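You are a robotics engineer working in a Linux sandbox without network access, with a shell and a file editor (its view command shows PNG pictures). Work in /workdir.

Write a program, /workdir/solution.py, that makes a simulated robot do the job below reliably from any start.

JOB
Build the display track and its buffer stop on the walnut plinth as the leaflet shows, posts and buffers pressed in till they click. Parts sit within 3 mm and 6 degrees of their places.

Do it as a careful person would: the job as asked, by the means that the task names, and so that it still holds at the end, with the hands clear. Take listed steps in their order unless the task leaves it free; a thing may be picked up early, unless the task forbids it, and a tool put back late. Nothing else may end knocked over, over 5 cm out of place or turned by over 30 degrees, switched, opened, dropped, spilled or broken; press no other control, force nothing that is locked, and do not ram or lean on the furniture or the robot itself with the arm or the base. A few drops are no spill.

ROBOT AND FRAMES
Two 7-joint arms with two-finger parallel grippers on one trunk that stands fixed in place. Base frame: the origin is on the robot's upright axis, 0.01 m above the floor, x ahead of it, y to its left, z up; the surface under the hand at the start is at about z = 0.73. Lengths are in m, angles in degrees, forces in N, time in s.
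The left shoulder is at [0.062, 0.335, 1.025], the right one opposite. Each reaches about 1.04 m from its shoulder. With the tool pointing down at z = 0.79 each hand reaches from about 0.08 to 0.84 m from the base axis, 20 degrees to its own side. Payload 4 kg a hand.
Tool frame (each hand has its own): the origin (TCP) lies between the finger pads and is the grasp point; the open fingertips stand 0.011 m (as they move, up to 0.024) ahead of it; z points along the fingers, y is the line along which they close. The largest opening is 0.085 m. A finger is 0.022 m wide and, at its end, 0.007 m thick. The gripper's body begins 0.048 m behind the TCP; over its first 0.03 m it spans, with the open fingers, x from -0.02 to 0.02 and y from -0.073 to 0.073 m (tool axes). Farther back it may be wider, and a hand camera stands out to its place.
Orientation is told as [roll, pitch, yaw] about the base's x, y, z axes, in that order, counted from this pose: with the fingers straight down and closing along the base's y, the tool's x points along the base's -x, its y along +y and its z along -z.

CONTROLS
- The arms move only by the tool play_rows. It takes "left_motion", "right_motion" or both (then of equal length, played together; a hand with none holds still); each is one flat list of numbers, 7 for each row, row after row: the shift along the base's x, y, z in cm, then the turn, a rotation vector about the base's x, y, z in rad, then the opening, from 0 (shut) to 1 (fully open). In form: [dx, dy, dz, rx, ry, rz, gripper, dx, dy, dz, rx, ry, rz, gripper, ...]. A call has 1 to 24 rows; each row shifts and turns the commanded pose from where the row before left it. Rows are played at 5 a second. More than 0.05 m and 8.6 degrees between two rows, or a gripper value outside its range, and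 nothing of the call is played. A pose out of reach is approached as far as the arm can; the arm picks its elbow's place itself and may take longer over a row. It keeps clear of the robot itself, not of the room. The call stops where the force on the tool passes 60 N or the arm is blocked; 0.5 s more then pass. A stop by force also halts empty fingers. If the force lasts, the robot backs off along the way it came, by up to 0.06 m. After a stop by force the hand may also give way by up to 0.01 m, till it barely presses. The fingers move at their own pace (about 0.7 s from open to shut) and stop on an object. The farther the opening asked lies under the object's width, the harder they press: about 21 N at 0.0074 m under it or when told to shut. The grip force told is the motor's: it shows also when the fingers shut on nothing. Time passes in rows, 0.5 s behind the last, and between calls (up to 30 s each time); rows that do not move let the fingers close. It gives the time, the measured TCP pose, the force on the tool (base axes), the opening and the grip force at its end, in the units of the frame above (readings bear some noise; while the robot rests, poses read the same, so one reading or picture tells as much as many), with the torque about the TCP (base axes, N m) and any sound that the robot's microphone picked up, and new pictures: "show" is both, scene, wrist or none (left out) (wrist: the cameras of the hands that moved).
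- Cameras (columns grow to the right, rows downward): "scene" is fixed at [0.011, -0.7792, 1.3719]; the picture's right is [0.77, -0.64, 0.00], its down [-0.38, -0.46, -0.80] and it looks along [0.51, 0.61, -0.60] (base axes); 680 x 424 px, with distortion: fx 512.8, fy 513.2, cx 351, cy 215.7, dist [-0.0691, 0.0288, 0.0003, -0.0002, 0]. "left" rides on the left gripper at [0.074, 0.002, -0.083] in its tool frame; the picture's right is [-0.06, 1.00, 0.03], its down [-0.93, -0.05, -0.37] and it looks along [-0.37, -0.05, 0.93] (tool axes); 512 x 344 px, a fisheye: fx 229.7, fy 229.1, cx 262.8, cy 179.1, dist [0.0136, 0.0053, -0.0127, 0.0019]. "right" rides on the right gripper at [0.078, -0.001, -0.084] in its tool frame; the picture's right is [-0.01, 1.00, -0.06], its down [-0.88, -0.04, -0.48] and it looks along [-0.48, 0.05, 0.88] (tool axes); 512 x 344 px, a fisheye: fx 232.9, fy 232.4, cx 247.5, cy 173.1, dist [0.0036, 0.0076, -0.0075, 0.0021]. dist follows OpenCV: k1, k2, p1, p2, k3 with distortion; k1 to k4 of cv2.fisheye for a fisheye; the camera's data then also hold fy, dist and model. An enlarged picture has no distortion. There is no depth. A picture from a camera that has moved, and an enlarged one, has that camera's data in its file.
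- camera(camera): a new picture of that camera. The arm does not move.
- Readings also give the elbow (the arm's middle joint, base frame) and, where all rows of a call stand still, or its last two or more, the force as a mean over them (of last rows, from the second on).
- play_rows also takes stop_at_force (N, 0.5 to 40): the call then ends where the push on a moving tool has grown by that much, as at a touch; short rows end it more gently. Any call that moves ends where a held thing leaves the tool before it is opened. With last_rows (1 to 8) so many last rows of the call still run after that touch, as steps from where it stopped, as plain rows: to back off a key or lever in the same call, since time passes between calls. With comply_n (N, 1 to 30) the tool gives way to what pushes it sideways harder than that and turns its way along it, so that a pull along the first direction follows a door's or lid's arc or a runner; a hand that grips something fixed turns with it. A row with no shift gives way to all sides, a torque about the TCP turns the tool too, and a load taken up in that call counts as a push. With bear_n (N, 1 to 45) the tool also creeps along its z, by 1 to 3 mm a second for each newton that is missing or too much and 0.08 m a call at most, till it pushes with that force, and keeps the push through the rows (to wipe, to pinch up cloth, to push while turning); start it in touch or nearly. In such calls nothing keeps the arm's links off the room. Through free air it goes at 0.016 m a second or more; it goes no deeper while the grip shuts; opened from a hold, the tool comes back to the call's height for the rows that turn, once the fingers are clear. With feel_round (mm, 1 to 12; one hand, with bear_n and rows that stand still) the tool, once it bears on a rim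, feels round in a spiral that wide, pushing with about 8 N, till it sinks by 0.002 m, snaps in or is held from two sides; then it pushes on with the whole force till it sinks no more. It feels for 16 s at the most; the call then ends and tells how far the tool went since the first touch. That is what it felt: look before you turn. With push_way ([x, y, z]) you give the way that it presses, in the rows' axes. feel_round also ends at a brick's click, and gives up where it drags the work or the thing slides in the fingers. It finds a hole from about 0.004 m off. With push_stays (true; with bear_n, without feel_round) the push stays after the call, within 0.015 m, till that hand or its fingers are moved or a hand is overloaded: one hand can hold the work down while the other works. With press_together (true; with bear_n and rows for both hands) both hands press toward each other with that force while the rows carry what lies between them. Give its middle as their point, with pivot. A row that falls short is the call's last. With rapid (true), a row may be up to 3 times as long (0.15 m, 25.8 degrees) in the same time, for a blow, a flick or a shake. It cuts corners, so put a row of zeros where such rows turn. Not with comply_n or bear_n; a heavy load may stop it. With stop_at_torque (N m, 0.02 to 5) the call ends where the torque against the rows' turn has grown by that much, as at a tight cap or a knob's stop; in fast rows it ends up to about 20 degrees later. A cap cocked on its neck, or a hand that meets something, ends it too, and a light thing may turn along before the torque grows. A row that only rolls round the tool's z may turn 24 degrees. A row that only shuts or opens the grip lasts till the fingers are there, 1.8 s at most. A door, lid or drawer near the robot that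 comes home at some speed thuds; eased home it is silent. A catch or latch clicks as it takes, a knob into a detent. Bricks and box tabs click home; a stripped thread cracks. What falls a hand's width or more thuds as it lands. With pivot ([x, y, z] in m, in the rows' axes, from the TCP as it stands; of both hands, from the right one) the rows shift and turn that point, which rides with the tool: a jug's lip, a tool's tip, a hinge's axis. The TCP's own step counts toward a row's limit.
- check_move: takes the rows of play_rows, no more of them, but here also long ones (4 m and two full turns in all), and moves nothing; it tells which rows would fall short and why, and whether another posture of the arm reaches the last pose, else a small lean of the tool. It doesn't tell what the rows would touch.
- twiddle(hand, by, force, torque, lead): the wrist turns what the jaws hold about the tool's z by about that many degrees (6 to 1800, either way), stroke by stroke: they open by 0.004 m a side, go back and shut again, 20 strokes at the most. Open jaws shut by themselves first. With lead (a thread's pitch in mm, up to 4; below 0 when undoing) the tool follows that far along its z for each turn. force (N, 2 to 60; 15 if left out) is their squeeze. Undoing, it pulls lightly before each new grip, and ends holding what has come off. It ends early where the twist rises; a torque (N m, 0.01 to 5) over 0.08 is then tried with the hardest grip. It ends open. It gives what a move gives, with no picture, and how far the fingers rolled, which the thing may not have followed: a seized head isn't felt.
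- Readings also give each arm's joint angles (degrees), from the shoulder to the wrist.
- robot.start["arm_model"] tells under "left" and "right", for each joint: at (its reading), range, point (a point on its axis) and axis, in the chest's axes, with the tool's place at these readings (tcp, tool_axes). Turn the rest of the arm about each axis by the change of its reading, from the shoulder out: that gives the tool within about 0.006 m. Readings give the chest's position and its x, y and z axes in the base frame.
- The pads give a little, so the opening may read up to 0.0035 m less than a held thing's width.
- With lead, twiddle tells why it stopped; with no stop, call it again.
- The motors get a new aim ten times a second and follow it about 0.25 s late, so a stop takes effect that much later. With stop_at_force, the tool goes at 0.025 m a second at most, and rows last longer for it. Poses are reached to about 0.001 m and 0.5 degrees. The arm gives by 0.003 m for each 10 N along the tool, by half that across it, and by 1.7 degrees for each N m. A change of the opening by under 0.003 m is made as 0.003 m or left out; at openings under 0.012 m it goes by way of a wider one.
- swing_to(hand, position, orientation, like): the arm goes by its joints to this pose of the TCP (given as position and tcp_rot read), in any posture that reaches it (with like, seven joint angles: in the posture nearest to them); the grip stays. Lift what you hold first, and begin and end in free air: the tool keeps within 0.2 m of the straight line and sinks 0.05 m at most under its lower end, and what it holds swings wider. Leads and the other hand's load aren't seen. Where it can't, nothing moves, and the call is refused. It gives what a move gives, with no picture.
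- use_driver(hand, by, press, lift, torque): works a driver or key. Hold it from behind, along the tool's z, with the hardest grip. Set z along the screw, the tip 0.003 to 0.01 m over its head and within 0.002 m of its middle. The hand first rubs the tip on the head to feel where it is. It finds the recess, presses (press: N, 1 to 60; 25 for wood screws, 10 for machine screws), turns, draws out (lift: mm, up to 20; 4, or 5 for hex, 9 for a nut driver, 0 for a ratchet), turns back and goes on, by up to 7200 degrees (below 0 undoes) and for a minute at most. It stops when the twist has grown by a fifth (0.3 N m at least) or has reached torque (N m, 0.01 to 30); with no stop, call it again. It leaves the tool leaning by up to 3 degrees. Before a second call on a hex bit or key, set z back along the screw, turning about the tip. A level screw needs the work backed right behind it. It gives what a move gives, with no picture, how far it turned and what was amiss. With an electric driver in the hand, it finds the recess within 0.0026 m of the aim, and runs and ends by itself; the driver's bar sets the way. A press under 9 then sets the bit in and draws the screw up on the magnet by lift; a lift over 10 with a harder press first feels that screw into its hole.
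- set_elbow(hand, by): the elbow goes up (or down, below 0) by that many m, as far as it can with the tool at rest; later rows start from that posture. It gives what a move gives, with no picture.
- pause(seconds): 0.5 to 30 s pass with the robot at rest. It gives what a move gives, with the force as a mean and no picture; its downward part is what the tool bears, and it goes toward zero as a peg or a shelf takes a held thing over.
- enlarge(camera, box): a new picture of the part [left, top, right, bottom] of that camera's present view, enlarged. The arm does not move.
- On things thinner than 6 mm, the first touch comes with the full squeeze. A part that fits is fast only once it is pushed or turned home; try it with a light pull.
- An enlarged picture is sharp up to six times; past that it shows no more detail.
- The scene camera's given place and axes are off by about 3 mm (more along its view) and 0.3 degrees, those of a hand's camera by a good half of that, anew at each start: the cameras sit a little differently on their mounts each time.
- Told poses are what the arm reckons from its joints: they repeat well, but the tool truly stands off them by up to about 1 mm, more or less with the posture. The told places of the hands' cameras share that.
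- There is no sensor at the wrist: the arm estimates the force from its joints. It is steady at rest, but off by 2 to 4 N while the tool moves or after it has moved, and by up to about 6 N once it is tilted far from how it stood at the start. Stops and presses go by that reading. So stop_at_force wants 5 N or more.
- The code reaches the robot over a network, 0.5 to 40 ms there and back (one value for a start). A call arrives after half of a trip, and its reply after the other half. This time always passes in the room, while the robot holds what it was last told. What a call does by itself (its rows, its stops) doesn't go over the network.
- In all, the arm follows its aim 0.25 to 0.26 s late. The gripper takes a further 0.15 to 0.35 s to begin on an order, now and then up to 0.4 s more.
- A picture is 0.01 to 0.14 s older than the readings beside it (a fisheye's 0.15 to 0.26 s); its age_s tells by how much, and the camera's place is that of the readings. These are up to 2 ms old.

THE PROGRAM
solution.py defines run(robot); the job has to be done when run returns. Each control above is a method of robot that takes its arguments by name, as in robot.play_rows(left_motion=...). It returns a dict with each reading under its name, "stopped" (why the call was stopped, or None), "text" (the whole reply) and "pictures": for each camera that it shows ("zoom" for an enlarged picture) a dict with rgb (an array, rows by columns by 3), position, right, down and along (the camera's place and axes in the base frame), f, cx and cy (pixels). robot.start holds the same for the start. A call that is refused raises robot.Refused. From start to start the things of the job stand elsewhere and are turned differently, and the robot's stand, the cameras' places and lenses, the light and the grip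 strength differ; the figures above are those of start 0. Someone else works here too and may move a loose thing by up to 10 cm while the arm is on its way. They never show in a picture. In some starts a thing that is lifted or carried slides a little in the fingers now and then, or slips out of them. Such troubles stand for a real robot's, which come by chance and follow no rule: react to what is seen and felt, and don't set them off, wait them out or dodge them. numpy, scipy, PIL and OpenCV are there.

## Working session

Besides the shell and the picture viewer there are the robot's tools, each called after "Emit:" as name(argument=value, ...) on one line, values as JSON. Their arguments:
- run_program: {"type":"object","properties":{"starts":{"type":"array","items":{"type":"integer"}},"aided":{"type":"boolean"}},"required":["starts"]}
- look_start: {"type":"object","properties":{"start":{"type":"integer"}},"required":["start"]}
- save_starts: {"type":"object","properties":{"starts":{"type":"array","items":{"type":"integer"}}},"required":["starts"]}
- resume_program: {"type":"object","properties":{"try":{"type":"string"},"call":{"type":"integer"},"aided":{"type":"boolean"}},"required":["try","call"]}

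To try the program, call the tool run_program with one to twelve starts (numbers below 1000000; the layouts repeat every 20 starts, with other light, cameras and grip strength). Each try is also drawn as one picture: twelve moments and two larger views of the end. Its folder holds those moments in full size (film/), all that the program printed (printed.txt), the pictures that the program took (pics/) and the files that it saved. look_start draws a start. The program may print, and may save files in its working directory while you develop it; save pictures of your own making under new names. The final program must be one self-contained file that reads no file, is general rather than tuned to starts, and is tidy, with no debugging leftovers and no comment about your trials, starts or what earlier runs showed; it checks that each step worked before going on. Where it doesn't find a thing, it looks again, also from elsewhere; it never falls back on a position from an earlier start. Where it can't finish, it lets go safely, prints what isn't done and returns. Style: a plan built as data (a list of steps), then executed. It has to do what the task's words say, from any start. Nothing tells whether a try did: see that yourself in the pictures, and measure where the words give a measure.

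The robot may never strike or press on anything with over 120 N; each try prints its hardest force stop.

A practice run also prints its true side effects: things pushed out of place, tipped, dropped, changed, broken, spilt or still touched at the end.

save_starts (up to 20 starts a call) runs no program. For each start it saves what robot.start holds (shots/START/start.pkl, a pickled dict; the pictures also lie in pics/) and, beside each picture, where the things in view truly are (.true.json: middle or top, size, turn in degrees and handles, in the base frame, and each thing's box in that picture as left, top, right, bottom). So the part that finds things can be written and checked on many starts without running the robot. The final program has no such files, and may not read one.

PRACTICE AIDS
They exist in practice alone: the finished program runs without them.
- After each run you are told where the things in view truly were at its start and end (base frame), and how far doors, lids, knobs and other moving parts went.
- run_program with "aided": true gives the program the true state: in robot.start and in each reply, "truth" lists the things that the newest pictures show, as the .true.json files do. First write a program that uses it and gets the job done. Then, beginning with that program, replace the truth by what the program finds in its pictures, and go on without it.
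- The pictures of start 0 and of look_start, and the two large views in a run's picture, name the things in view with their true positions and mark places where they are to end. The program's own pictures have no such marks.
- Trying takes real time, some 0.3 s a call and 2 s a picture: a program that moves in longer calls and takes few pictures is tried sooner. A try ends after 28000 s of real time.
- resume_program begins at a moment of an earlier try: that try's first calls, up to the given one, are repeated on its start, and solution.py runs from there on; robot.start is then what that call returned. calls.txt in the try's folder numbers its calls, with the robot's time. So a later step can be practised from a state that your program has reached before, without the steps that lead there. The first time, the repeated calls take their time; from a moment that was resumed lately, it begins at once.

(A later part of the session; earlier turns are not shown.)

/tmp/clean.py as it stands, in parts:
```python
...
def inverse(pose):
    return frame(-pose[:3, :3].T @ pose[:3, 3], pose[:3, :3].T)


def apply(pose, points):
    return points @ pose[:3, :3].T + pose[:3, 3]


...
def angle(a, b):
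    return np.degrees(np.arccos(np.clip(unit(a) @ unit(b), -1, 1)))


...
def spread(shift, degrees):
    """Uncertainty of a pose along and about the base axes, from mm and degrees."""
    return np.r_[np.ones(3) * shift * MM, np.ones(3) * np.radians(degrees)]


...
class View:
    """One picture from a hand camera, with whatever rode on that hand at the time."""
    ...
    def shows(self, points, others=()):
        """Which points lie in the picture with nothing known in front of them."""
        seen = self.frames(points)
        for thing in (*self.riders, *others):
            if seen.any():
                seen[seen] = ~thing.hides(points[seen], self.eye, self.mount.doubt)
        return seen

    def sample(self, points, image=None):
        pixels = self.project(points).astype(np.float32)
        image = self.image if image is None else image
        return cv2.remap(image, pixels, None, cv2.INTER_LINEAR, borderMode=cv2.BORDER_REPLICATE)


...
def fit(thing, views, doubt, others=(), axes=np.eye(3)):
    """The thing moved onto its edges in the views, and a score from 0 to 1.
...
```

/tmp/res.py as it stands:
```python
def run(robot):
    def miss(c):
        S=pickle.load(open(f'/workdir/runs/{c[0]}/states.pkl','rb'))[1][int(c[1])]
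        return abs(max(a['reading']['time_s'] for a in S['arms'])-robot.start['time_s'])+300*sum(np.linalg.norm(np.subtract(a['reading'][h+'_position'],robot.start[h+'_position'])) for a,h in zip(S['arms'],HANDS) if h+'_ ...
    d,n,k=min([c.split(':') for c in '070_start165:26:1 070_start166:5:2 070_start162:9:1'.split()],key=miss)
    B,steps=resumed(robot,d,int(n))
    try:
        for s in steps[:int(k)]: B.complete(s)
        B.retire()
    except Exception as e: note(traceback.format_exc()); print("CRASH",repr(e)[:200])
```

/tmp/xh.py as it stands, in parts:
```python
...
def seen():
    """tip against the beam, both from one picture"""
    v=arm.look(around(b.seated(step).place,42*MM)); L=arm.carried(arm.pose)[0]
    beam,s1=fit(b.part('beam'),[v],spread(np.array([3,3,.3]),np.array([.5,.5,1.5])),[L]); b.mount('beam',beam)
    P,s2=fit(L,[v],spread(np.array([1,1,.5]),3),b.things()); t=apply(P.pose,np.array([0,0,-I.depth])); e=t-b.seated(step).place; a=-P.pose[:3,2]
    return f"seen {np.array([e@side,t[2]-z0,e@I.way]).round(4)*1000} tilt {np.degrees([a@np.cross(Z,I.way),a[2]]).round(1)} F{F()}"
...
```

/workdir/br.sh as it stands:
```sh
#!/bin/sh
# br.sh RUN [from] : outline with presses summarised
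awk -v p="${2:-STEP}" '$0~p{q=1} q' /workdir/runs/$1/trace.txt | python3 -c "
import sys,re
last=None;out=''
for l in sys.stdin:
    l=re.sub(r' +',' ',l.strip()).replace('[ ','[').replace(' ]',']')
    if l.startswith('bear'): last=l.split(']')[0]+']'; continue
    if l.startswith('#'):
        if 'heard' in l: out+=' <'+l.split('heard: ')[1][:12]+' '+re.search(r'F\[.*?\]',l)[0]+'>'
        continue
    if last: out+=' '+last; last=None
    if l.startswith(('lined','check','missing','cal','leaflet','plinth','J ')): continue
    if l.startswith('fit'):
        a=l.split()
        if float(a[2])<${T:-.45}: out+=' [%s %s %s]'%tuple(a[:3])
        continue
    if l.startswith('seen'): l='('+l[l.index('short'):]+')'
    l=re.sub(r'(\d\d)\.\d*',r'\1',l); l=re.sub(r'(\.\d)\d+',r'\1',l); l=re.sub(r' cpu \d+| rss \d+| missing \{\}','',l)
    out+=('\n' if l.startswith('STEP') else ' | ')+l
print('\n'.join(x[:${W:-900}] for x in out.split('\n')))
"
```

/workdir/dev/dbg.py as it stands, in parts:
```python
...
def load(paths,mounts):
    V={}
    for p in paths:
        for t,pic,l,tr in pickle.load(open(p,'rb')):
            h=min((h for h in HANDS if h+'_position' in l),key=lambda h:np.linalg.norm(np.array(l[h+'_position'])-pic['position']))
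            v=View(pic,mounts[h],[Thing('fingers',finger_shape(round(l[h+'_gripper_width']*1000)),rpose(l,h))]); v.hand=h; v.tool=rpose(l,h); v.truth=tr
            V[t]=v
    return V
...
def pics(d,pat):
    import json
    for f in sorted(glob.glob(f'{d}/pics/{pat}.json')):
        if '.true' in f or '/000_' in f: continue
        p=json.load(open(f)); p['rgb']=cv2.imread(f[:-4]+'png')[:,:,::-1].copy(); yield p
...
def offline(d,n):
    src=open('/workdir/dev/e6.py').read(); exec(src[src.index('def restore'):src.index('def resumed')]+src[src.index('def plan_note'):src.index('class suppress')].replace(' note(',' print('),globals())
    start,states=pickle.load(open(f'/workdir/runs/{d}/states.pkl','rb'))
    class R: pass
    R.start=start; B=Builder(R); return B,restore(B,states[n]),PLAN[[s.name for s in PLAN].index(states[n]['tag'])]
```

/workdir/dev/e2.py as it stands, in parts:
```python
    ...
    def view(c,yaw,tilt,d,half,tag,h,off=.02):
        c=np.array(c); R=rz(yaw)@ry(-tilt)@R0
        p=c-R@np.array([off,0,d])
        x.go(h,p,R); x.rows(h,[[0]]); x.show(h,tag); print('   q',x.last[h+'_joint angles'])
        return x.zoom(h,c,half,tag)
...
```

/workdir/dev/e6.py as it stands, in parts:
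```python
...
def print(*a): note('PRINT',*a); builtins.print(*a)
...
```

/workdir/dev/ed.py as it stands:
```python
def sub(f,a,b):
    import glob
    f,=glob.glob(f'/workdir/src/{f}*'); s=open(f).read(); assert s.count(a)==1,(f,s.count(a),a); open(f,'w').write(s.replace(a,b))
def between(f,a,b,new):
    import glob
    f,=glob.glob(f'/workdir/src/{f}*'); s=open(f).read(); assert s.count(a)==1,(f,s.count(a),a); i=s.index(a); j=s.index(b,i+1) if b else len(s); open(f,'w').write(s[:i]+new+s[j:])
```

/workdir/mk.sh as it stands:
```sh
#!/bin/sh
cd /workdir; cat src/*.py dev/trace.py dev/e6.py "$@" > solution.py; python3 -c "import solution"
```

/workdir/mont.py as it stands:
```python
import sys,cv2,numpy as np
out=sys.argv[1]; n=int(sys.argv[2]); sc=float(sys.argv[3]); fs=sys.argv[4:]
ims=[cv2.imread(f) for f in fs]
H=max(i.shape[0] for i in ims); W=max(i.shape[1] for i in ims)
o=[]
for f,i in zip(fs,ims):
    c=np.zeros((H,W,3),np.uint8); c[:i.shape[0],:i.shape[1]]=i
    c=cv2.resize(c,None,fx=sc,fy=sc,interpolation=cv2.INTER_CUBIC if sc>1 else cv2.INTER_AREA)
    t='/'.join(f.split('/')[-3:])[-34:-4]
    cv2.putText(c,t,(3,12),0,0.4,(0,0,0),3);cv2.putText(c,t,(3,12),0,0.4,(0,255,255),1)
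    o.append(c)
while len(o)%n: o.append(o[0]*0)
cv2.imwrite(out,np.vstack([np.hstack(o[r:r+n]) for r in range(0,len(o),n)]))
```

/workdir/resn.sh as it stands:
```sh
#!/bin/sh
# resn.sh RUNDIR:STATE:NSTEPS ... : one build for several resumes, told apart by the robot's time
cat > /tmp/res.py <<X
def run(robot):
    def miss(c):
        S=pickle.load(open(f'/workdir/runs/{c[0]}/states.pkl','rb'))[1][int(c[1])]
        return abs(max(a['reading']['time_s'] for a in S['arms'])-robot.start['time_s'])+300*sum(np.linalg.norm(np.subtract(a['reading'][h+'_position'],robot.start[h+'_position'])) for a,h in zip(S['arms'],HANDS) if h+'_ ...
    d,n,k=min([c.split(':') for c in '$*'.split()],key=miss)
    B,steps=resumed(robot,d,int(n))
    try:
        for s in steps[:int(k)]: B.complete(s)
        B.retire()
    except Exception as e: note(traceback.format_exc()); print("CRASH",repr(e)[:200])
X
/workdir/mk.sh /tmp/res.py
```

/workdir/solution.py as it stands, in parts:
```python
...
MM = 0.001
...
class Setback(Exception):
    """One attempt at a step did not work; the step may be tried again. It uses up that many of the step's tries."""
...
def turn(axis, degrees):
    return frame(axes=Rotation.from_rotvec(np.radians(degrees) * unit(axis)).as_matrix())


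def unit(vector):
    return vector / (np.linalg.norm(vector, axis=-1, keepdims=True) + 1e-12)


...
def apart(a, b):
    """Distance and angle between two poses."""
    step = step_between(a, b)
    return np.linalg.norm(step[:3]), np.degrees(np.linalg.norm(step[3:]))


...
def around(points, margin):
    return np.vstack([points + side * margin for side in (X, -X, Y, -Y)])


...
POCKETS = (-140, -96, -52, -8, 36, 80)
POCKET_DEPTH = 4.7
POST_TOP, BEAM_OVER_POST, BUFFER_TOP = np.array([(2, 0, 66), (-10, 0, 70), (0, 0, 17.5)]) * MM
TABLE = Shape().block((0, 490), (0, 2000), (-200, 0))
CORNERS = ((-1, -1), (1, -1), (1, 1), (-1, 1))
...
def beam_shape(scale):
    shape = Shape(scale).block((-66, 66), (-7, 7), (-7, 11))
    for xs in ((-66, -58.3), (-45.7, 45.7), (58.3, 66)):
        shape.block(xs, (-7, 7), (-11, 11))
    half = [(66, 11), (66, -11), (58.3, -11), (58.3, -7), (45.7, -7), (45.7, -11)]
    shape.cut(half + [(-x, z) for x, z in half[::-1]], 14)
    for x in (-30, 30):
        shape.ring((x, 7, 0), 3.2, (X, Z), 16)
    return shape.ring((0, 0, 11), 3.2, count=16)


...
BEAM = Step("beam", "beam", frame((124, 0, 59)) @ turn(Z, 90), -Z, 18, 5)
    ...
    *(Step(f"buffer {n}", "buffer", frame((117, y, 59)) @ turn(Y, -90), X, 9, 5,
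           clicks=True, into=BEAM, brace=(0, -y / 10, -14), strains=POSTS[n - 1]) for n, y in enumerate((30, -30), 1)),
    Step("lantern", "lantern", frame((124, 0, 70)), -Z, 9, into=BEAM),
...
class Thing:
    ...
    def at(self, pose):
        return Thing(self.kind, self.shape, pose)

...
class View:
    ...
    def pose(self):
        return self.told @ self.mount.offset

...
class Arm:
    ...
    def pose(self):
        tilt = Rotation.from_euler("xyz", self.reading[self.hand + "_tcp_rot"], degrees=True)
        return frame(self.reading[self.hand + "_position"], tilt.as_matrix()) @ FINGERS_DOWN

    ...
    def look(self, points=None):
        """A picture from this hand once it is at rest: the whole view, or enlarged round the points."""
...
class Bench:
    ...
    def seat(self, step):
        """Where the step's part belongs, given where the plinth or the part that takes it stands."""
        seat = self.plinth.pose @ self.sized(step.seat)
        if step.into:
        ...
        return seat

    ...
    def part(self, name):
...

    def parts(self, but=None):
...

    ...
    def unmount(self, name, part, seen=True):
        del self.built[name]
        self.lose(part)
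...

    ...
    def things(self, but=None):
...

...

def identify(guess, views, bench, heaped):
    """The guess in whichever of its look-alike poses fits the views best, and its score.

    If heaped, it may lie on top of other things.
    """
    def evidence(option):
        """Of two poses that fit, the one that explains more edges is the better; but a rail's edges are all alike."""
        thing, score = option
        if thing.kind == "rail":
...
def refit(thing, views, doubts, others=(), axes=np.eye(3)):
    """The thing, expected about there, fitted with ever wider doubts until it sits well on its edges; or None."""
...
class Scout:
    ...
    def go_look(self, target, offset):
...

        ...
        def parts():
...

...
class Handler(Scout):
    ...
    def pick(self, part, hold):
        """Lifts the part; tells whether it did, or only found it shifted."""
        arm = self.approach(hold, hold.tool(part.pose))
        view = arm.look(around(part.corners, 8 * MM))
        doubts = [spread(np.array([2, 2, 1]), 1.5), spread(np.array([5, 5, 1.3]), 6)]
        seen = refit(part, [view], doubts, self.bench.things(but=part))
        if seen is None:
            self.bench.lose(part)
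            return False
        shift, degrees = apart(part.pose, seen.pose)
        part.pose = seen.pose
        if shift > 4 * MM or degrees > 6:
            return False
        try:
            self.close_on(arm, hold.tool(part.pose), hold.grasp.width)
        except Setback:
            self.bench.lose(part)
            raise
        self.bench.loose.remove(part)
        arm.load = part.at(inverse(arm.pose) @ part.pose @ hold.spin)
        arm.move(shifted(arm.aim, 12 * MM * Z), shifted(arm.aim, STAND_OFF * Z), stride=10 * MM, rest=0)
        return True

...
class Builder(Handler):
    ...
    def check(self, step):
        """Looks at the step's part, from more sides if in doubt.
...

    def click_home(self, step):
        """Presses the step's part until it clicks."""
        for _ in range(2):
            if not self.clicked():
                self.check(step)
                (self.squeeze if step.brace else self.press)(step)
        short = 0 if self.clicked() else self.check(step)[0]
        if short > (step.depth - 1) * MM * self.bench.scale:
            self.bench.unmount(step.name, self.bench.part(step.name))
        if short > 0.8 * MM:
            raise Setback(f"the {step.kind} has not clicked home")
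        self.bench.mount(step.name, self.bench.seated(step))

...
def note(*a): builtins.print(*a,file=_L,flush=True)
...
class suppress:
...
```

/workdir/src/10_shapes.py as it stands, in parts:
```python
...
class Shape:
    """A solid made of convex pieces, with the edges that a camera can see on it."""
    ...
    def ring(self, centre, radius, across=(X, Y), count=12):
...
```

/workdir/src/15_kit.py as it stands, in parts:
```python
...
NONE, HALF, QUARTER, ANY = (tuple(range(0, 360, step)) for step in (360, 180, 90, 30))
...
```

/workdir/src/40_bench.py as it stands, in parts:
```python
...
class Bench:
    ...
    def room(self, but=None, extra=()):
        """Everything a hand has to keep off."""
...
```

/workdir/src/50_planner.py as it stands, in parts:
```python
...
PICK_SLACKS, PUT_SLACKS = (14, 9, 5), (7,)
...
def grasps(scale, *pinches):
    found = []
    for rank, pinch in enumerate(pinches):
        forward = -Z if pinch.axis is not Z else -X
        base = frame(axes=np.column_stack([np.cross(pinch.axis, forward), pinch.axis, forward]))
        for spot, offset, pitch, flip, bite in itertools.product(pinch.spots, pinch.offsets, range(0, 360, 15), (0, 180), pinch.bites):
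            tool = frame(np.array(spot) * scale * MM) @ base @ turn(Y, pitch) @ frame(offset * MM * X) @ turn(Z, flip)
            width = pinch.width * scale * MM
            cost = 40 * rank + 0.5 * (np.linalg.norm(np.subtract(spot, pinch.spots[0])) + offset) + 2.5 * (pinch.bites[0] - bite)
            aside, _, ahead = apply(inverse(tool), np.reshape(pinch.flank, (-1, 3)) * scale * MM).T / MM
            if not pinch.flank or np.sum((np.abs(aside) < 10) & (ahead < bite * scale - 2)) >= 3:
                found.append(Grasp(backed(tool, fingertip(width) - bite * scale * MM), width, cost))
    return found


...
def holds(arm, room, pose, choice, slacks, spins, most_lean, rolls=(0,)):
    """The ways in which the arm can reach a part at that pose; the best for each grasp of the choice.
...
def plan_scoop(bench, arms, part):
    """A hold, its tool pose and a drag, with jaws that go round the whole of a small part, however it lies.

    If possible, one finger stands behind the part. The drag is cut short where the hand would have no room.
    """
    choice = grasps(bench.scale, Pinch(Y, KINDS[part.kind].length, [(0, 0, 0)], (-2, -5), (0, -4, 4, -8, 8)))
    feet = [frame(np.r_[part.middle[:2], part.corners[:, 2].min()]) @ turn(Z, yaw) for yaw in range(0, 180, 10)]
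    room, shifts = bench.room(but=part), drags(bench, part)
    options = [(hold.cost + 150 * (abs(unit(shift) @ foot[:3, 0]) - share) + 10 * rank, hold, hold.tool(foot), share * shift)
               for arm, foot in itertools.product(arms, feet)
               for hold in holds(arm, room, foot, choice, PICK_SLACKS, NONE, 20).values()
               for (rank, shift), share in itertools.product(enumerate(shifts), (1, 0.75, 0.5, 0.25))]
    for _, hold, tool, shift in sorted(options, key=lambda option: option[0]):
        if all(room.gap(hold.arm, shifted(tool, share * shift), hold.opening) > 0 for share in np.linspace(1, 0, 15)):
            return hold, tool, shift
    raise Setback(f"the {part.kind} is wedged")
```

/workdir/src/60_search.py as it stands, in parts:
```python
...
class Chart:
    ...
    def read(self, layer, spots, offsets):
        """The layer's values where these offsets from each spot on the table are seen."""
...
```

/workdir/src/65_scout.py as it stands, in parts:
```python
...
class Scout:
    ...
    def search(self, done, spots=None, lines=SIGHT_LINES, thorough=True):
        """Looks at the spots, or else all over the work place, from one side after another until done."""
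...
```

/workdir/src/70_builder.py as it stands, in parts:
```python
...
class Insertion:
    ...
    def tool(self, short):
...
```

```bash
cd /workdir && export OMP_NUM_THREADS=1 && timeout 560 python3 - <<'E'
exec(open('dev/dbg.py').read())
import json,os,re
def contrast(beam,view,xs):
    side=np.sign(apply(inverse(beam.pose),view.eye)[1])
    disc=Shape().ring((0,0,0),2,(X,Z)).points
    pts=apply(beam.pose,np.array([[(x+a,7*side,0) for a in (0,-8,8)] for x in xs])[:,:,None]*beam.shape.size+disc).reshape(-1,12,3)
    red=view.sample(pts)[...,0].mean(axis=1).reshape(-1,3)
    return red[:,0]/red[:,1:].min(axis=1), view.shows(pts.reshape(-1,3)).reshape(len(xs),-1).all(axis=1)
out=[]
for d in sorted(glob.glob('runs/0[5-7]*_start*')):
    try: st=pickle.load(open(d+'/states.pkl','rb'))[1]
    except: continue
    k=[i for i,s in enumerate(st) if s['tag']=='beam']
    if not k or not os.path.exists(d+'/pics'): continue
    B,b,step=offline(d[5:],k[0]); beam=[t for t in b.loose if t.kind=='beam']
    z=sorted(int(os.path.basename(f).split('_')[0]) for f in glob.glob(d+'/pics/*_zoom.json')); z=[n for n in z if n>st[k[0]]['call']]
    if not beam or not z: continue
    hand=re.search(r'PLAN beam.*?\] (left|right)',open(d+'/trace.txt').read())
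    if not hand: continue
    arm=B.arms[hand[1]=='right']
    v=View(next(pics(d,'%03d_zoom'%z[0])),arm.mount,[])
    t,s=fit(beam[0],[v],spread(2,1.5))
    if s<.4: continue
    c,_=contrast(t,v,(-30,30,-14,14)); out.append(c); 
    if c[:2].max()>.62 or c[2:].min()<.95: print(d[5:],'%.2f'%s,c)
out=np.array(out); print(len(out),np.percentile(out[:,:2],[0,50,90,100]),np.percentile(out[:,2:],[0,50,100]))
E
```

```text
Traceback (most recent call last):
  File "<stdin>", line 26, in <module>
IndexError: too many indices for array: array is 1-dimensional, but 2 were indexed
```

```bash
cd /workdir && ls runs/075_start174/pics | sort -n | awk 'NR%60==1' | head -20 | tr '\n' ' '; ls runs/075_start173/pics | wc -l;  ls runs/075_start173/pics | sort -n | tail -3; sed -n 330,338p runs/075_start173/calls.txt | cut -c1-150
```

```text
000_left.json 063_zoom.json 119_zoom.json 297_zoom.json 505_zoom.json 738_zoom.json 953_zoom.json 1216_zoom.json 1434_zoom.json 1736_zoom.json 2048_zoom.json 2294_zoom.json 2563_zoom.json 2826_zoom.json 3106_zoom.json 3348_zoom.json 3605_zoom.json 3819_zoom.json 4101_zoom.json 4354_zoom.json 256
643_zoom.png
649_zoom.json
649_zoom.png
330 452.6 s enlarge
331 455.5 s check_move
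332 458.2 s play_rows
333 460.4 s play_rows
334 460.4 s check_move
335 466.1 s play_rows
336 467.2 s play_rows
337 467.2 s enlarge
338 468.2 s play_rows
```

```bash
cd /workdir && export OMP_NUM_THREADS=1 && timeout 560 python3 - <<'E'
exec(open('dev/dbg.py').read())
import json,os,re
def contrast(beam,view,xs):
    side=np.sign(apply(inverse(beam.pose),view.eye)[1])
    disc=Shape().ring((0,0,0),2,(X,Z)).points
    pts=apply(beam.pose,np.array([[(x+a,7*side,0) for a in (0,-8,8)] for x in xs])[:,:,None]*beam.shape.size+disc).reshape(-1,12,3)
    red=view.sample(pts)[...,0].mean(axis=1).reshape(-1,3)
    return red[:,0]/red[:,1:].min(axis=1), view.shows(pts.reshape(-1,3)).reshape(len(xs),-1).all(axis=1)
out=[]
for d in sorted(glob.glob('runs/0[5-7]*_start*')):
    try: st=pickle.load(open(d+'/states.pkl','rb'))[1]
    except: continue
    k=[i for i,s in enumerate(st) if s['tag']=='beam']
    if not k or not os.path.exists(d+'/pics'): continue
    B,b,step=offline(d[5:],k[0]); beam=[t for t in b.loose if t.kind=='beam']
    hand=re.search(r'PLAN beam.*?\] (left|right)',open(d+'/trace.txt').read())
    if not beam or not hand: continue
    z=[]
    for f in glob.glob(d+'/pics/*_zoom.json'):
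        j=json.load(open(f)); r=beam[0].middle-j['position']
        if angle(r,np.array(j['along']))<12: z.append((np.linalg.norm(r),os.path.basename(f)[:-5]))
    if not z: continue
    arm=B.arms[hand[1]=='right']
    v=View(next(pics(d,min(z)[1])),arm.mount,[])
    t,s=fit(beam[0],[v],spread(2,1.5))
    if s<.4: continue
    c,_=contrast(t,v,(-30,30,-14,14)); out.append(c); 
    if c[:2].max()>.62 or c[2:].min()<.95: print(d[5:],'%.2f'%s,c)
out=np.array(out); print(len(out),np.percentile(out[:,:2],[0,50,90,100]),np.percentile(out[:,2:],[0,50,100]))
E
```

```text
058_start138 0.81 [0.29 0.24 1.   0.95]
39 [0.15 0.25 0.33 0.56] [0.95 1.03 1.23]
```

```bash
cd /workdir && for r in 052_start122 032_start119; do awk '/^PLAN beam/{q=1} q' runs/$r/trace.txt | grep "^PLAN beam\|fit.* beam" | head -3; done; grep -c snap runs/032_start119/trace.txt; grep "^PLAN beam" runs/052_start122/trace.txt; a=$(awk '/^PLAN beam/{q=1} q' runs/052_start122/trace.txt | grep -o "fit[0-9]* beam" | head -1 | tr -dc 0-9); b=$(awk '/^PLAN beam/{q=1} q' runs/032_start119/trace.txt | grep -o "fit[0-9]* beam" | head -1 | tr -dc 0-9); python3 mont.py /tmp/m.png 2 0.7 runs/052_start122/f$(printf %03d $a).jpg runs/032_start119/f$(printf %03d $b).jpg
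```

```text
PLAN beam at [680.84 455.93 754.98] up [-0.  1. -0.] left lean 0 c51 -> right lean 15 c13 MEET [461.48 377.29 822.99] 
  fit90 beam 0.88 moved [-0.67  0.36  0.64] [-0.07 -0.04 -0.04]
PLAN beam at [674.94 423.42 754.86] up [-0.   -1.    0.03] left lean 2 c52 -> right lean 15 c13 MEET [461.52 377.14 822.99] 
PLAN beam at [ 273.76 -486.68  750.15] up [-0.    1.    0.01] right lean 1 c58 -> left lean 30 c21 MEET [484.05   5.72 817.6 ] 
  fit82 beam 0.84 moved [-0.27 -0.43  0.07] [ 0.21  0.1  -0.08]
PLAN beam at [ 261.72 -492.2   750.07] up [ 0.01 -1.   -0.  ] right lean 15 c46 -> left lean 15 c29 MEET [484.04   5.66 842.6 ] 
4
PLAN beam at [680.84 455.93 754.98] up [-0.  1. -0.] left lean 0 c51 -> right lean 15 c13 MEET [461.48 377.29 822.99] 
PLAN beam at [674.94 423.42 754.86] up [-0.   -1.    0.03] left lean 2 c52 -> right lean 15 c13 MEET [461.52 377.14 822.99] 
```

View /tmp/m.png

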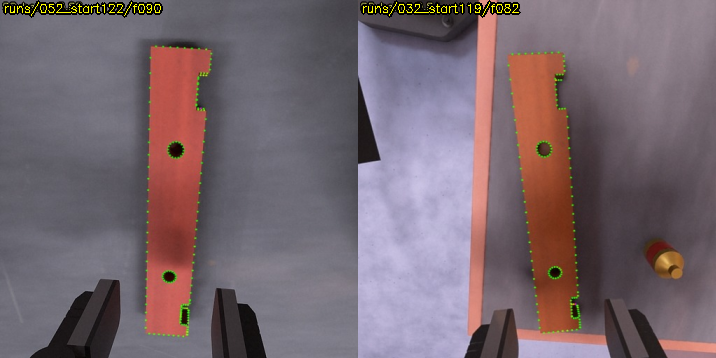

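```bash
cd /workdir && export OMP_NUM_THREADS=1 && python3 - <<'E'
exec(open('dev/ed.py').read())
sub('60','''def identify(guess, views, bench, heaped):''','''def right_way_round(part, view, others):
    """The part as it is; but a beam is turned end for end if the view shows that its holes are in the other face."""
    front = unit(apply(inverse(part.pose), view.eye))[1]
    if part.kind != "beam" or abs(front) < 0.5:
        return part
    disc, agrees = Shape().ring((0, 0, 0), 2, (X, Z)).points, []
    for x in BUFFER_HOLES:
        spots = np.array([(x + aside, 7 * np.sign(front), 0) for aside in (0, -8, 8)]) * part.shape.size
        patches = apply(part.pose, spots[:, None] + disc)
        if view.shows(patches.reshape(-1, 3), others).all():
            hole, *face = view.sample(patches)[..., 0].mean(axis=1)
            agrees.append((hole < 0.78 * min(face)) == (front > 0))
    return part.at(part.pose @ turn(Z, 180)) if agrees and not any(agrees) else part


def identify(guess, views, bench, heaped):''')
sub('10','''    for x in (-30, 30):
        shape.ring((x, 7, 0)''','''    for x in BUFFER_HOLES:
        shape.ring((x, 7, 0)''')
sub('10','POCKET_DEPTH = 4.7\n','POCKET_DEPTH = 4.7\nBUFFER_HOLES = (30, -30)\n')
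sub('15','for n, y in enumerate((30, -30), 1)),','for n, y in enumerate(BUFFER_HOLES, 1)),')
sub('70','''        shift, degrees = apart(part.pose, seen.pose)
''','''        seen = right_way_round(seen, view, self.bench.things(but=part))
        shift, degrees = apart(part.pose, seen.pose)
''')
sub('70','''    def click_home(self, step):''','''    def check_facing(self):
        """Looks at the beam from behind; if its holes show there, it counts as loose again."""
        bench = self.bench
        beam, others = bench.part(BEAM.name), bench.parts(but=BEAM.name)
        with suppress(Setback):
            view = self.go_look(beam.place, 0.18 * (bench.plinth.pose[:3, 0] + Z)).look(around(beam.corners, 8 * MM))
            beam = right_way_round(refit(beam, [view], [spread(2, 1)], others) or beam, view, others)
        if apart(beam.pose, bench.seat(BEAM))[1] > 90:
            bench.unmount(BEAM.name, beam)
            raise Setback("the beam faces the wrong way")

    def click_home(self, step):''')
sub('70','''        else:
            self.check(step)

''','''        else:
            self.check(step)
        if step is BEAM:
            self.check_facing()

''')
E
./resn.sh 075_start174:10:1; cat >> solution.py <<'E'
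_rwr=right_way_round; _cnt=[0]
def right_way_round(p,v,o):
    _cnt[0]+=1; r=_rwr(p,v,o); note('RWR flips',r is not p)
    return p if _cnt[0]==1 else r
E
```

```text
(no output)
```

Emit:
resume_program(try="075_start174", call=340)

```text
start 174: the program ran to its end; ended at 603 s after 87 calls; force stops 0; side effects: none; picture: runs/076_start174/film.png
truly, at the start (base frame, m): walnut track plinth middle [0.467, -0.099, 0.747], turned -104.0 degrees; oak sleeper middle [0.465, 0.347, 0.745], turned -35.0 degrees; oak sleeper middle [0.395, 0.195, 0.745], turned 22.0 degrees; oak sleeper middle [0.498, 0.238, 0.745], turned -176.0 degrees; oak sleeper middle [0.521, 0.147, 0.745], turned -80.0 degrees; oak sleeper middle [0.596, 0.27, 0.745], turned -109.0 degrees; oak sleeper middle [0.58, 0.319, 0.745], turned -98.0 degrees; black rail middle [0.295, -0.046, 0.746], turned -100.0 degrees; black rail middle [0.365, -0.08, 0.752], turned -98.0 degrees; red stop beam middle [0.335, -0.389, 0.744], turned -48.0 degrees; brass stop lantern middle [0.587, -0.315, 0.755], turned -121.0 degrees; buffer stop post middle [0.471, -0.338, 0.781], turned 74.0 degrees; buffer stop post middle [0.523, -0.353, 0.781], turned 74.0 degrees; black buffer middle [0.587, -0.362, 0.745], turned -148.0 degrees; black buffer middle [0.453, -0.474, 0.745], turned -68.0 degrees; buffer parts holder middle [0.49, -0.372, 0.745], turned -106.0 degrees
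truly, at the end (base frame, m): walnut track plinth middle [0.468, -0.099, 0.747], turned -104.0 degrees; oak sleeper middle [0.47, -0.091, 0.76], turned -104.0 degrees; oak sleeper middle [0.46, -0.132, 0.76], turned 76.0 degrees; oak sleeper middle [0.501, 0.033, 0.76], turned -104.0 degrees; oak sleeper middle [0.449, -0.173, 0.76], turned 76.0 degrees; oak sleeper middle [0.48, -0.05, 0.76], turned -104.0 degrees; oak sleeper middle [0.491, -0.008, 0.76], turned -104.0 degrees; black rail middle [0.441, -0.064, 0.77], turned -104.0 degrees; black rail middle [0.508, -0.08, 0.77], turned -104.0 degrees; red stop beam middle [0.439, -0.215, 0.814], turned 166.0 degrees; brass stop lantern middle [0.587, -0.315, 0.755], turned -121.0 degrees; buffer stop post middle [0.388, -0.212, 0.784], turned -104.0 degrees; buffer stop post middle [0.485, -0.236, 0.784], turned -104.0 degrees; black buffer middle [0.587, -0.362, 0.745], turned -148.0 degrees; black buffer middle [0.453, -0.474, 0.745], turned -68.0 degrees; black pin cap middle [0.422, 0.533, 0.745], turned -74.0 degrees
beam: the beam faces the wrong way
```

```bash
cd /workdir && W=900 ./br.sh 076_start174; for r in 171:"sleeper 6" ; do W=900 ./br.sh 075_start${r%%:*} | grep "STEP ${r#*:}"; done;  W=1200 ./br.sh 075_start167 | grep "STEP buffer 2"; W=1200 ./br.sh 075_start172 | grep "STEP buffer 2"
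```

```text
STEP beam call 340 state 0 | PLAN beam at [335 -391 743] up [0.0 -1. -0.0] right lean 1 c51 -> left lean 15 c19 MEET [437 6.5 837] | RWR flips True [fit13 beam 0.38] [fit15 beam 0.25] [fit17 beam 0.22] | (short -0.0 off 0.5) | RWR flips True | PRINT beam: the beam faces the wrong way
STEP beam call 387 state 1 | PLAN beam at [439 -214 813] up [0. -0.0 1.] right lean 0 c0 -> right lean 0 c0 | RWR flips False [fit31 beam 0.40] [fit33 beam 0.34] [fit35 beam 0.31] | (short 2.2 off 2.5) [fit43 beam 0.41] [fit45 beam 0.32] [fit47 beam 0.19] | (short -0.0 off 0.3) | RWR flips False
STEP sleeper 6 call 190 state 6 | PLAN sleeper at [723 185 749] up [-0.0 0.0 1.] left lean 15 c31 -> left lean 15 c35 [fit40 sleeper 0.27] [fit41 sleeper 0.30] [fit42 sleeper 0.32] | PRINT sleeper 6: the sleeper sits askew in the fingers
STEP sleeper 6 call 213 state 7 missing {'sleeper': 1} | FOUND state 8 | PLAN sleeper at [486 237 750] up [-0.0 0. 1.] left lean 1 c10 -> left lean 0 c14 | (short 0.0 off 0.7)
STEP buffer 2 call 524 state 12 | PLAN buffer at [728 -118 747] up [0.9 -0. 0.1] right lean 15 c76 -> right lean 19 c65 STOP [461 182 752] [0. -78 0.] | PRINT buffer 2: the fingers did not get hold of the part
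STEP buffer 2 call 541 state 13 missing {'buffer': 1} | FOUND state 14 | PLAN none ['[730 -109 746] [-0.0 -79 102]'] | FOUND state 15 | PLAN buffer at [695 -107 747] up [0.9 -0.0 0.1] right lean 11 c60 -> right lean 11 c67 STOP [462 182 752] [0. -78 0.] | FOUND state 16 | PLAN buffer at [457 183 747] up [0.9 0.0 0.1] left lean 4 c5 -> left lean 15 c9 | peg in 1.2 bear [0.46 -0.55 0.19] | peg in 3.1 slid 0.2 <snap F[-0.8 -16.7 4.9]> bear [0.54 1.32 -0.3] bear [0.3 -0.3 -0.3] [fit172 beam 0.37] [fit174 beam 0.21] | (short 0.3 off 0.5)
STEP buffer 2 call 555 state 13 missing {'buffer': 1} | FOUND state 14 | PLAN none ['[653 -301 751] [0.1 -78 -123]'] | FOUND state 15 | PLAN none ['[655 -299 751] [-0.1 -79 -124]'] | FOUND state 16 | PLAN none ['[656 -297 752] [0.1 -79 -120]'] | FOUND state 17 | PLAN buffer at [664 -375 752] up [0.9 0. 0.1] right lean 11 c54 -> right lean 11 c58 STOP [428 127 757] [0. -78 0.] | FOUND state 18 | PLAN buffer at [423 128 752] up [0.9 -0. 0.1] left lean 5 c5 -> left lean 15 c14 | peg in 0.9 bear [0.02 0.49 -0.04] | peg in 2.6 slid 0.4 <snap F[-2.5 -22.7 1.1]> bear [0.1 -0.1 -0.3] [fit151 beam 0.42] [fit153 beam 0.18] | (short -0.0 off 0.7)
```

```bash
cd /workdir && awk '/STEP buffer 2 call 555/{q=1} q' runs/075_start172/trace.txt | grep -A9 "^PLAN none" | grep -v "^J\|FOUND" | cut -c1-150 | head -34; grep "^J holder" runs/075_start172/trace.txt | head -2
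```

```text
PLAN none ['[ 653.62 -301.04  751.26] [   0.13  -78.48 -123.45]']
  #601 t840 r n5 d[0. 0. 0.]  -> [ 543.7 -398.8  978.3] F[0.5 1.8 0.6] w38.9 g0.7 J7 153.3 | 
  #603 t846 r n24 d[ 119.61   98.33 -163.25]  -> [ 663.3 -300.4  814.2] F[0.8 0.8 0.4] w38.9 g0.2 J7 -7.1 | 
  #604 t847 r n1 d[0. 0. 0.]  -> [ 663.2 -300.4  814.5] F[0.9 0.9 0.4] w38.9 g0.0 J7 -7.1 | 
  #605 t848 r n2 d[  0.   0. -15.]  -> [ 663.4 -299.9  799.6] F[1.5 0.1 1.2] w38.9 g0.0 J7 -6.8 | 
  #606 t849 r n1 d[ -0.09  -0.57 -29.55] {'stop_at_force': 8} -> [ 663.6 -300.6  769.7] F[0.7 0.5 2.7] w38.9 g0.1 J7 -6.3 | 
  #607 t851 r n4 d[0. 0. 0.]  -> [ 663.7 -300.6  769.9] F[1.4 0.9 2.7] w34.0 g0.1 J7 -6.7 | 
  #608 t852 r n5 d[11.23  9.95  1.  ] {'stop_at_force': 12} -> [ 674.2 -290.8  771. ] F[-0.8 -0.2  0.8] w34.0 g0.0 J7 -8.3 | 
  #609 t855 r n4 d[0. 0. 0.]  -> [ 674.2 -290.8  771. ] F[-0.7 -0.1  0.9] w38.9 g0.1 J7 -8.3 | 
  #610 t856 r n6 d[ 0.  0. 45.]  -> [ 673.7 -290.5  816.2] F[1.5 0.5 0.7] w38.9 g0.2 J7 -9.4 | 
--
PLAN none ['[ 655.55 -299.48  751.6 ] [  -0.18  -79.24 -124.05]']
  #618 t888 r n5 d[0. 0. 0.]  -> [ 625.4 -265.   987.9] F[0.8 0.7 1.8] w38.9 g0.6 J7 -24.8 | 
  #620 t890 r n8 d[  39.9   -33.93 -172.56]  -> [ 665.6 -299.3  815.6] F[1.3 0.3 0.1] w38.9 g0.1 J7 -7.6 | 
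  #621 t891 r n2 d[  0.   0. -15.]  -> [ 665.7 -298.8  800.7] F[1.  0.4 0.4] w38.9 g0.1 J7 -7.3 | 
  #622 t893 r n1 d[ -0.4   -0.13 -30.36] {'stop_at_force': 8} -> [ 665.3 -299.   769.6] F[ 1.5 -0.2  1.4] w38.9 g0.1 J7 -6.8 | 
  #623 t895 r n4 d[0. 0. 0.]  -> [ 665.3 -299.   769.8] F[ 1.1 -0.1  1.3] w34.0 g0.0 J7 -6.8 | 
  #624 t896 r n5 d[11.33  9.83  1.  ] {'stop_at_force': 12} -> [ 676.3 -288.9  770.3] F[0.7 0.3 0. ] w34.0 g0.1 J7 -8.4 | 
  #625 t898 r n4 d[0. 0. 0.]  -> [ 676.3 -288.9  770.4] F[0.3 0.3 0.1] w38.9 g0.3 J7 -8.4 | 
  #626 t900 r n6 d[ 0.  0. 45.]  -> [ 676.7 -289.   816.1] F[0.3 2.2 0.3] w38.9 g0.0 J7 -9.5 | 
  #628 t902 r n8 d[-49.5   25.83 172.2 ]  -> [ 626.8 -263.5  988. ] F[0.3 1.3 0.4] w38.9 g0.1 J7 -24.6 | 
--
PLAN none ['[ 656.61 -297.81  752.1 ] [   0.18  -79.38 -120.45]']
  #649 t948 r n5 d[0. 0. 0.]  -> [ 551.  -307.6  894.8] F[ 0.8 -0.1  0.7] w38.9 g0.0 J7 17.6 | 
  #651 t950 r n9 d[115.62  13.23 -78.99]  -> [ 666.4 -293.9  815.1] F[ 1.7 -0.2  0. ] w38.9 g0.1 J7 3.5 | 
  #652 t951 r n2 d[  0.   0. -15.]  -> [ 667.1 -294.   800.6] F[2.5 1.  0.6] w38.9 g0.0 J7 4.1 | 
  #653 t953 r n1 d[ -0.48  -0.37 -29.79] {'stop_at_force': 8} -> [ 665.8 -294.4  770. ] F[ 0.3 -0.1  1.5] w38.9 g0.1 J7 4.0 | 
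  #654 t954 r n4 d[0. 0. 0.]  -> [ 665.9 -294.4  770.9] F[0.7 0.2 1.3] w34.8 g0.1 J7 4.0 | 
  #655 t959 r n17 d[ -0.67 -85.     1.  ] {'stop_at_force': 12} -> [ 666.2 -380.   771.7] F[-0.9  1.8  1.8] w34.8 g0.0 J7 11.5 | 
  #656 t960 r n4 d[0. 0. 0.]  -> [ 666.2 -380.   771.7] F[-0.6  1.7  1.7] w38.9 g0.6 J7 11.5 | 
  #657 t962 r n6 d[ 0.  0. 45.]  -> [ 666.  -380.   817.4] F[0.4 0.3 0. ] w38.9 g0.1 J7 10.9 | 
  #659 t964 r n8 d[-47.72  88.1  171.71]  -> [ 618.3 -291.9  988.6] F[0.3 0.  0.6] w38.9 g0.0 J7 1.3 | 
J holder slot0 score 0.75 at [ 580.91 -310.85  752.57] up [0. 0. 1.] n0
```

```bash
cd /workdir && export OMP_NUM_THREADS=1 && python3 - <<'E'
exec(open('dev/ed.py').read())
sub('50','''            cost = 40 * rank + 0.5 * (np.linalg.norm(np.subtract(spot, pinch.spots[0])) + offset) + 2.5 * (pinch.bites[0] - bite)
''','''            off_centre = np.linalg.norm(np.subtract(spot, pinch.spots[0])) + abs(offset)
            cost = 40 * rank + 0.5 * off_centre + 2.5 * (pinch.bites[0] - bite)
''')
sub('50','''    options = [(hold.cost + 150 * (abs(unit(shift) @ foot[:3, 0]) - share) + 10 * rank, hold, hold.tool(foot), share * shift)
               for arm, foot in itertools.product(arms, feet)
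               for hold in holds(arm, room, foot, choice, PICK_SLACKS, NONE, 20).values()
               for (rank, shift), share in itertools.product(enumerate(shifts), (1, 0.75, 0.5, 0.25))]
''','''    strokes = [(10 * rank - 150 * share - 4 * min(25, share * np.linalg.norm(shift) / MM), share * shift)
               for rank, shift in enumerate(drags(bench, part)) for share in (1, 0.75, 0.5, 0.25)]
    options = [(cost + hold.cost + 150 * abs(unit(shift) @ foot[:3, 0]), hold, hold.tool(foot), shift)
               for arm, foot in itertools.product(arms, feet)
               for hold in holds(arm, room, foot, choice, PICK_SLACKS, NONE, 20).values() for cost, shift in strokes]
''')
sub('50','room, shifts = bench.room(but=part), drags(bench, part)','room = bench.room(but=part)')
E
timeout 550 python3 - <<'E'
exec(open('dev/dbg.py').read())
for r,st,k in (('075_start172',14,'buffer'),('075_start172',15,'buffer'),('075_start167',14,'buffer'),('070_start165',27,'lantern')):
    B,b,step=offline(r,st)
    p=[t for t in b.loose if t.kind==k][0]
    t0=time.time(); h,tool,s=plan_scoop(b,B.arms,p); print(st,p.middle*1000,tool[:3,3]*1000,s*1000,unit(s)@tool[:3,1],h.opening,[d*1000 for d in drags(b,p)][:4])
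E
```

```text
14 [ 655.79 -297.73  752.07] [ 663.67 -296.34  770.05] [  7.01 -34.29   0.  ] 0.999632441534542 0.03874817257171744 [array([11.23,  9.95,  0.  ]), array([22.36, 11.18,  0.  ]), array([14.7,  3. ,  0. ]), array([ 9.98, -0.6 ,  0.  ])]
15 [ 657.79 -296.2   752.35] [ 665.66 -294.81  770.34] [  6.65 -34.36   0.  ] 0.9998624943975566 0.03874817257171744 [array([11.33,  9.83,  0.  ]), array([17.98,  8.75,  0.  ]), array([9.82, 1.9 , 0.  ]), array([ 9.98, -0.71,  0.  ])]
14 [ 731.46 -113.32  746.95] [ 729.65 -116.46  767.35] [-33.69  21.57   0.  ] 0.9989512987360408 0.041079787474158136 [array([-40.44,  44.32,   0.  ]), array([-33.69,  21.57,   0.  ]), array([  5.36, -24.42,   0.  ]), array([ 22.99, -44.4 ,   0.  ])]
27 [643.85 -75.92 744.7 ] [645.24 -68.05 762.86] [-28.32   9.9    0.  ] -0.9869323453376297 0.04936003972357019 [array([ 2.24, 29.92,  0.  ]), array([-28.32,   9.9 ,   0.  ]), array([27.03, 13.02,  0.  ]), array([22.73, 19.57,  0.  ])]
```

```bash
cd /workdir && ls && cat mk.sh && ./mk.sh && wc -l solution.py src/* && python3 -c "import ast;ast.parse(open('solution.py').read())" && cat sm.sh && cat dev/clean.py
```

```text
be.sh
br.sh
dev
lay.py
mk.sh
mont.py
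pics
res.sh
resn.sh
runs
shots
sm.sh
solution.py
src
src_bak016
src_bak020
src_bak024
src_bak040
src_bak051
src_bak057
src_bak060
src_bak065
src_bak074
start0
tr.sh
trace.txt
tv.sh
xs.sh
#!/bin/sh
cd /workdir; cat src/*.py dev/trace.py dev/e6.py "$@" > solution.py; python3 -c "import solution"
  2741 solution.py
   114 src/00_head.py
   256 src/10_shapes.py
   138 src/15_kit.py
   277 src/20_vision.py
   239 src/30_arm.py
   170 src/40_bench.py
   353 src/50_planner.py
   277 src/60_search.py
   242 src/65_scout.py
   567 src/70_builder.py
  5374 total
#!/bin/sh
# sm.sh RUNNO : only the notable events of each start
for d in /workdir/runs/$1_*; do r=$(basename $d); echo "== $r $(grep -c snap $d/trace.txt) snaps $(grep -c thud $d/trace.txt) thuds $(grep -c blocked $d/trace.txt) blocked"
W=9000 T=-1 /workdir/br.sh $r | python3 -c "
import sys,re
for l in sys.stdin:
    p=[x.strip() for x in l.split('|')]
    if not p[0].startswith('STEP'): continue
    name=re.match(r'STEP (.*?) call (\d+) state (\d+)',p[0]); ev=[]
    for x in p[1:]:
        f=re.search(r'<snap.*?F\[(.*?)\]',x)
        if x.startswith(('PRINT','caught','suppressed')): ev.append(re.sub(r'PRINT [^:]*: | bear.*','',x))
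        elif x.startswith('NO ROUTE'): ev.append('noroute')
        elif x.startswith('PLAN none'): ev.append('DRAG')
        elif x.startswith('PLAN'): ev.append('M' if 'MEET' in x else 'S' if 'STOP' in x else 'P')
        elif x.startswith('peg in'): ev.append(x.split()[2])
        elif x.startswith('SQUEEZE'): ev.append('SQ')
        elif x.startswith('FOUND'): ev.append('f')
        elif x.startswith('(short'): a=x.split(); ev.append('(%s %s'%(a[1],a[3]))
        if f: ev.append('*%.0fN'%sum(float(v)**2 for v in f[1].split())**.5)
    if len(ev)>2: print(' ',name[1]+'@%s/%s:'%(name[3],name[2]),' '.join(ev))
"; done
import glob,re,ast,sys
s=''.join(open(f).read() for f in sorted(glob.glob('/workdir/src/*.py')))
s=s.replace('''            except Setback as setback:
                note("caught", setback)
''','''            except Setback:
''')
s=''.join(l for l in s.splitlines(True) if not re.match(r'\s*(note\(|plan_note\(|judge\(|things\[0\]\.dbg)',l))
s=s.rstrip('\n')+'\n'
ast.parse(s)
open(sys.argv[1] if sys.argv[1:] else '/workdir/solution.py','w').write(s)
```

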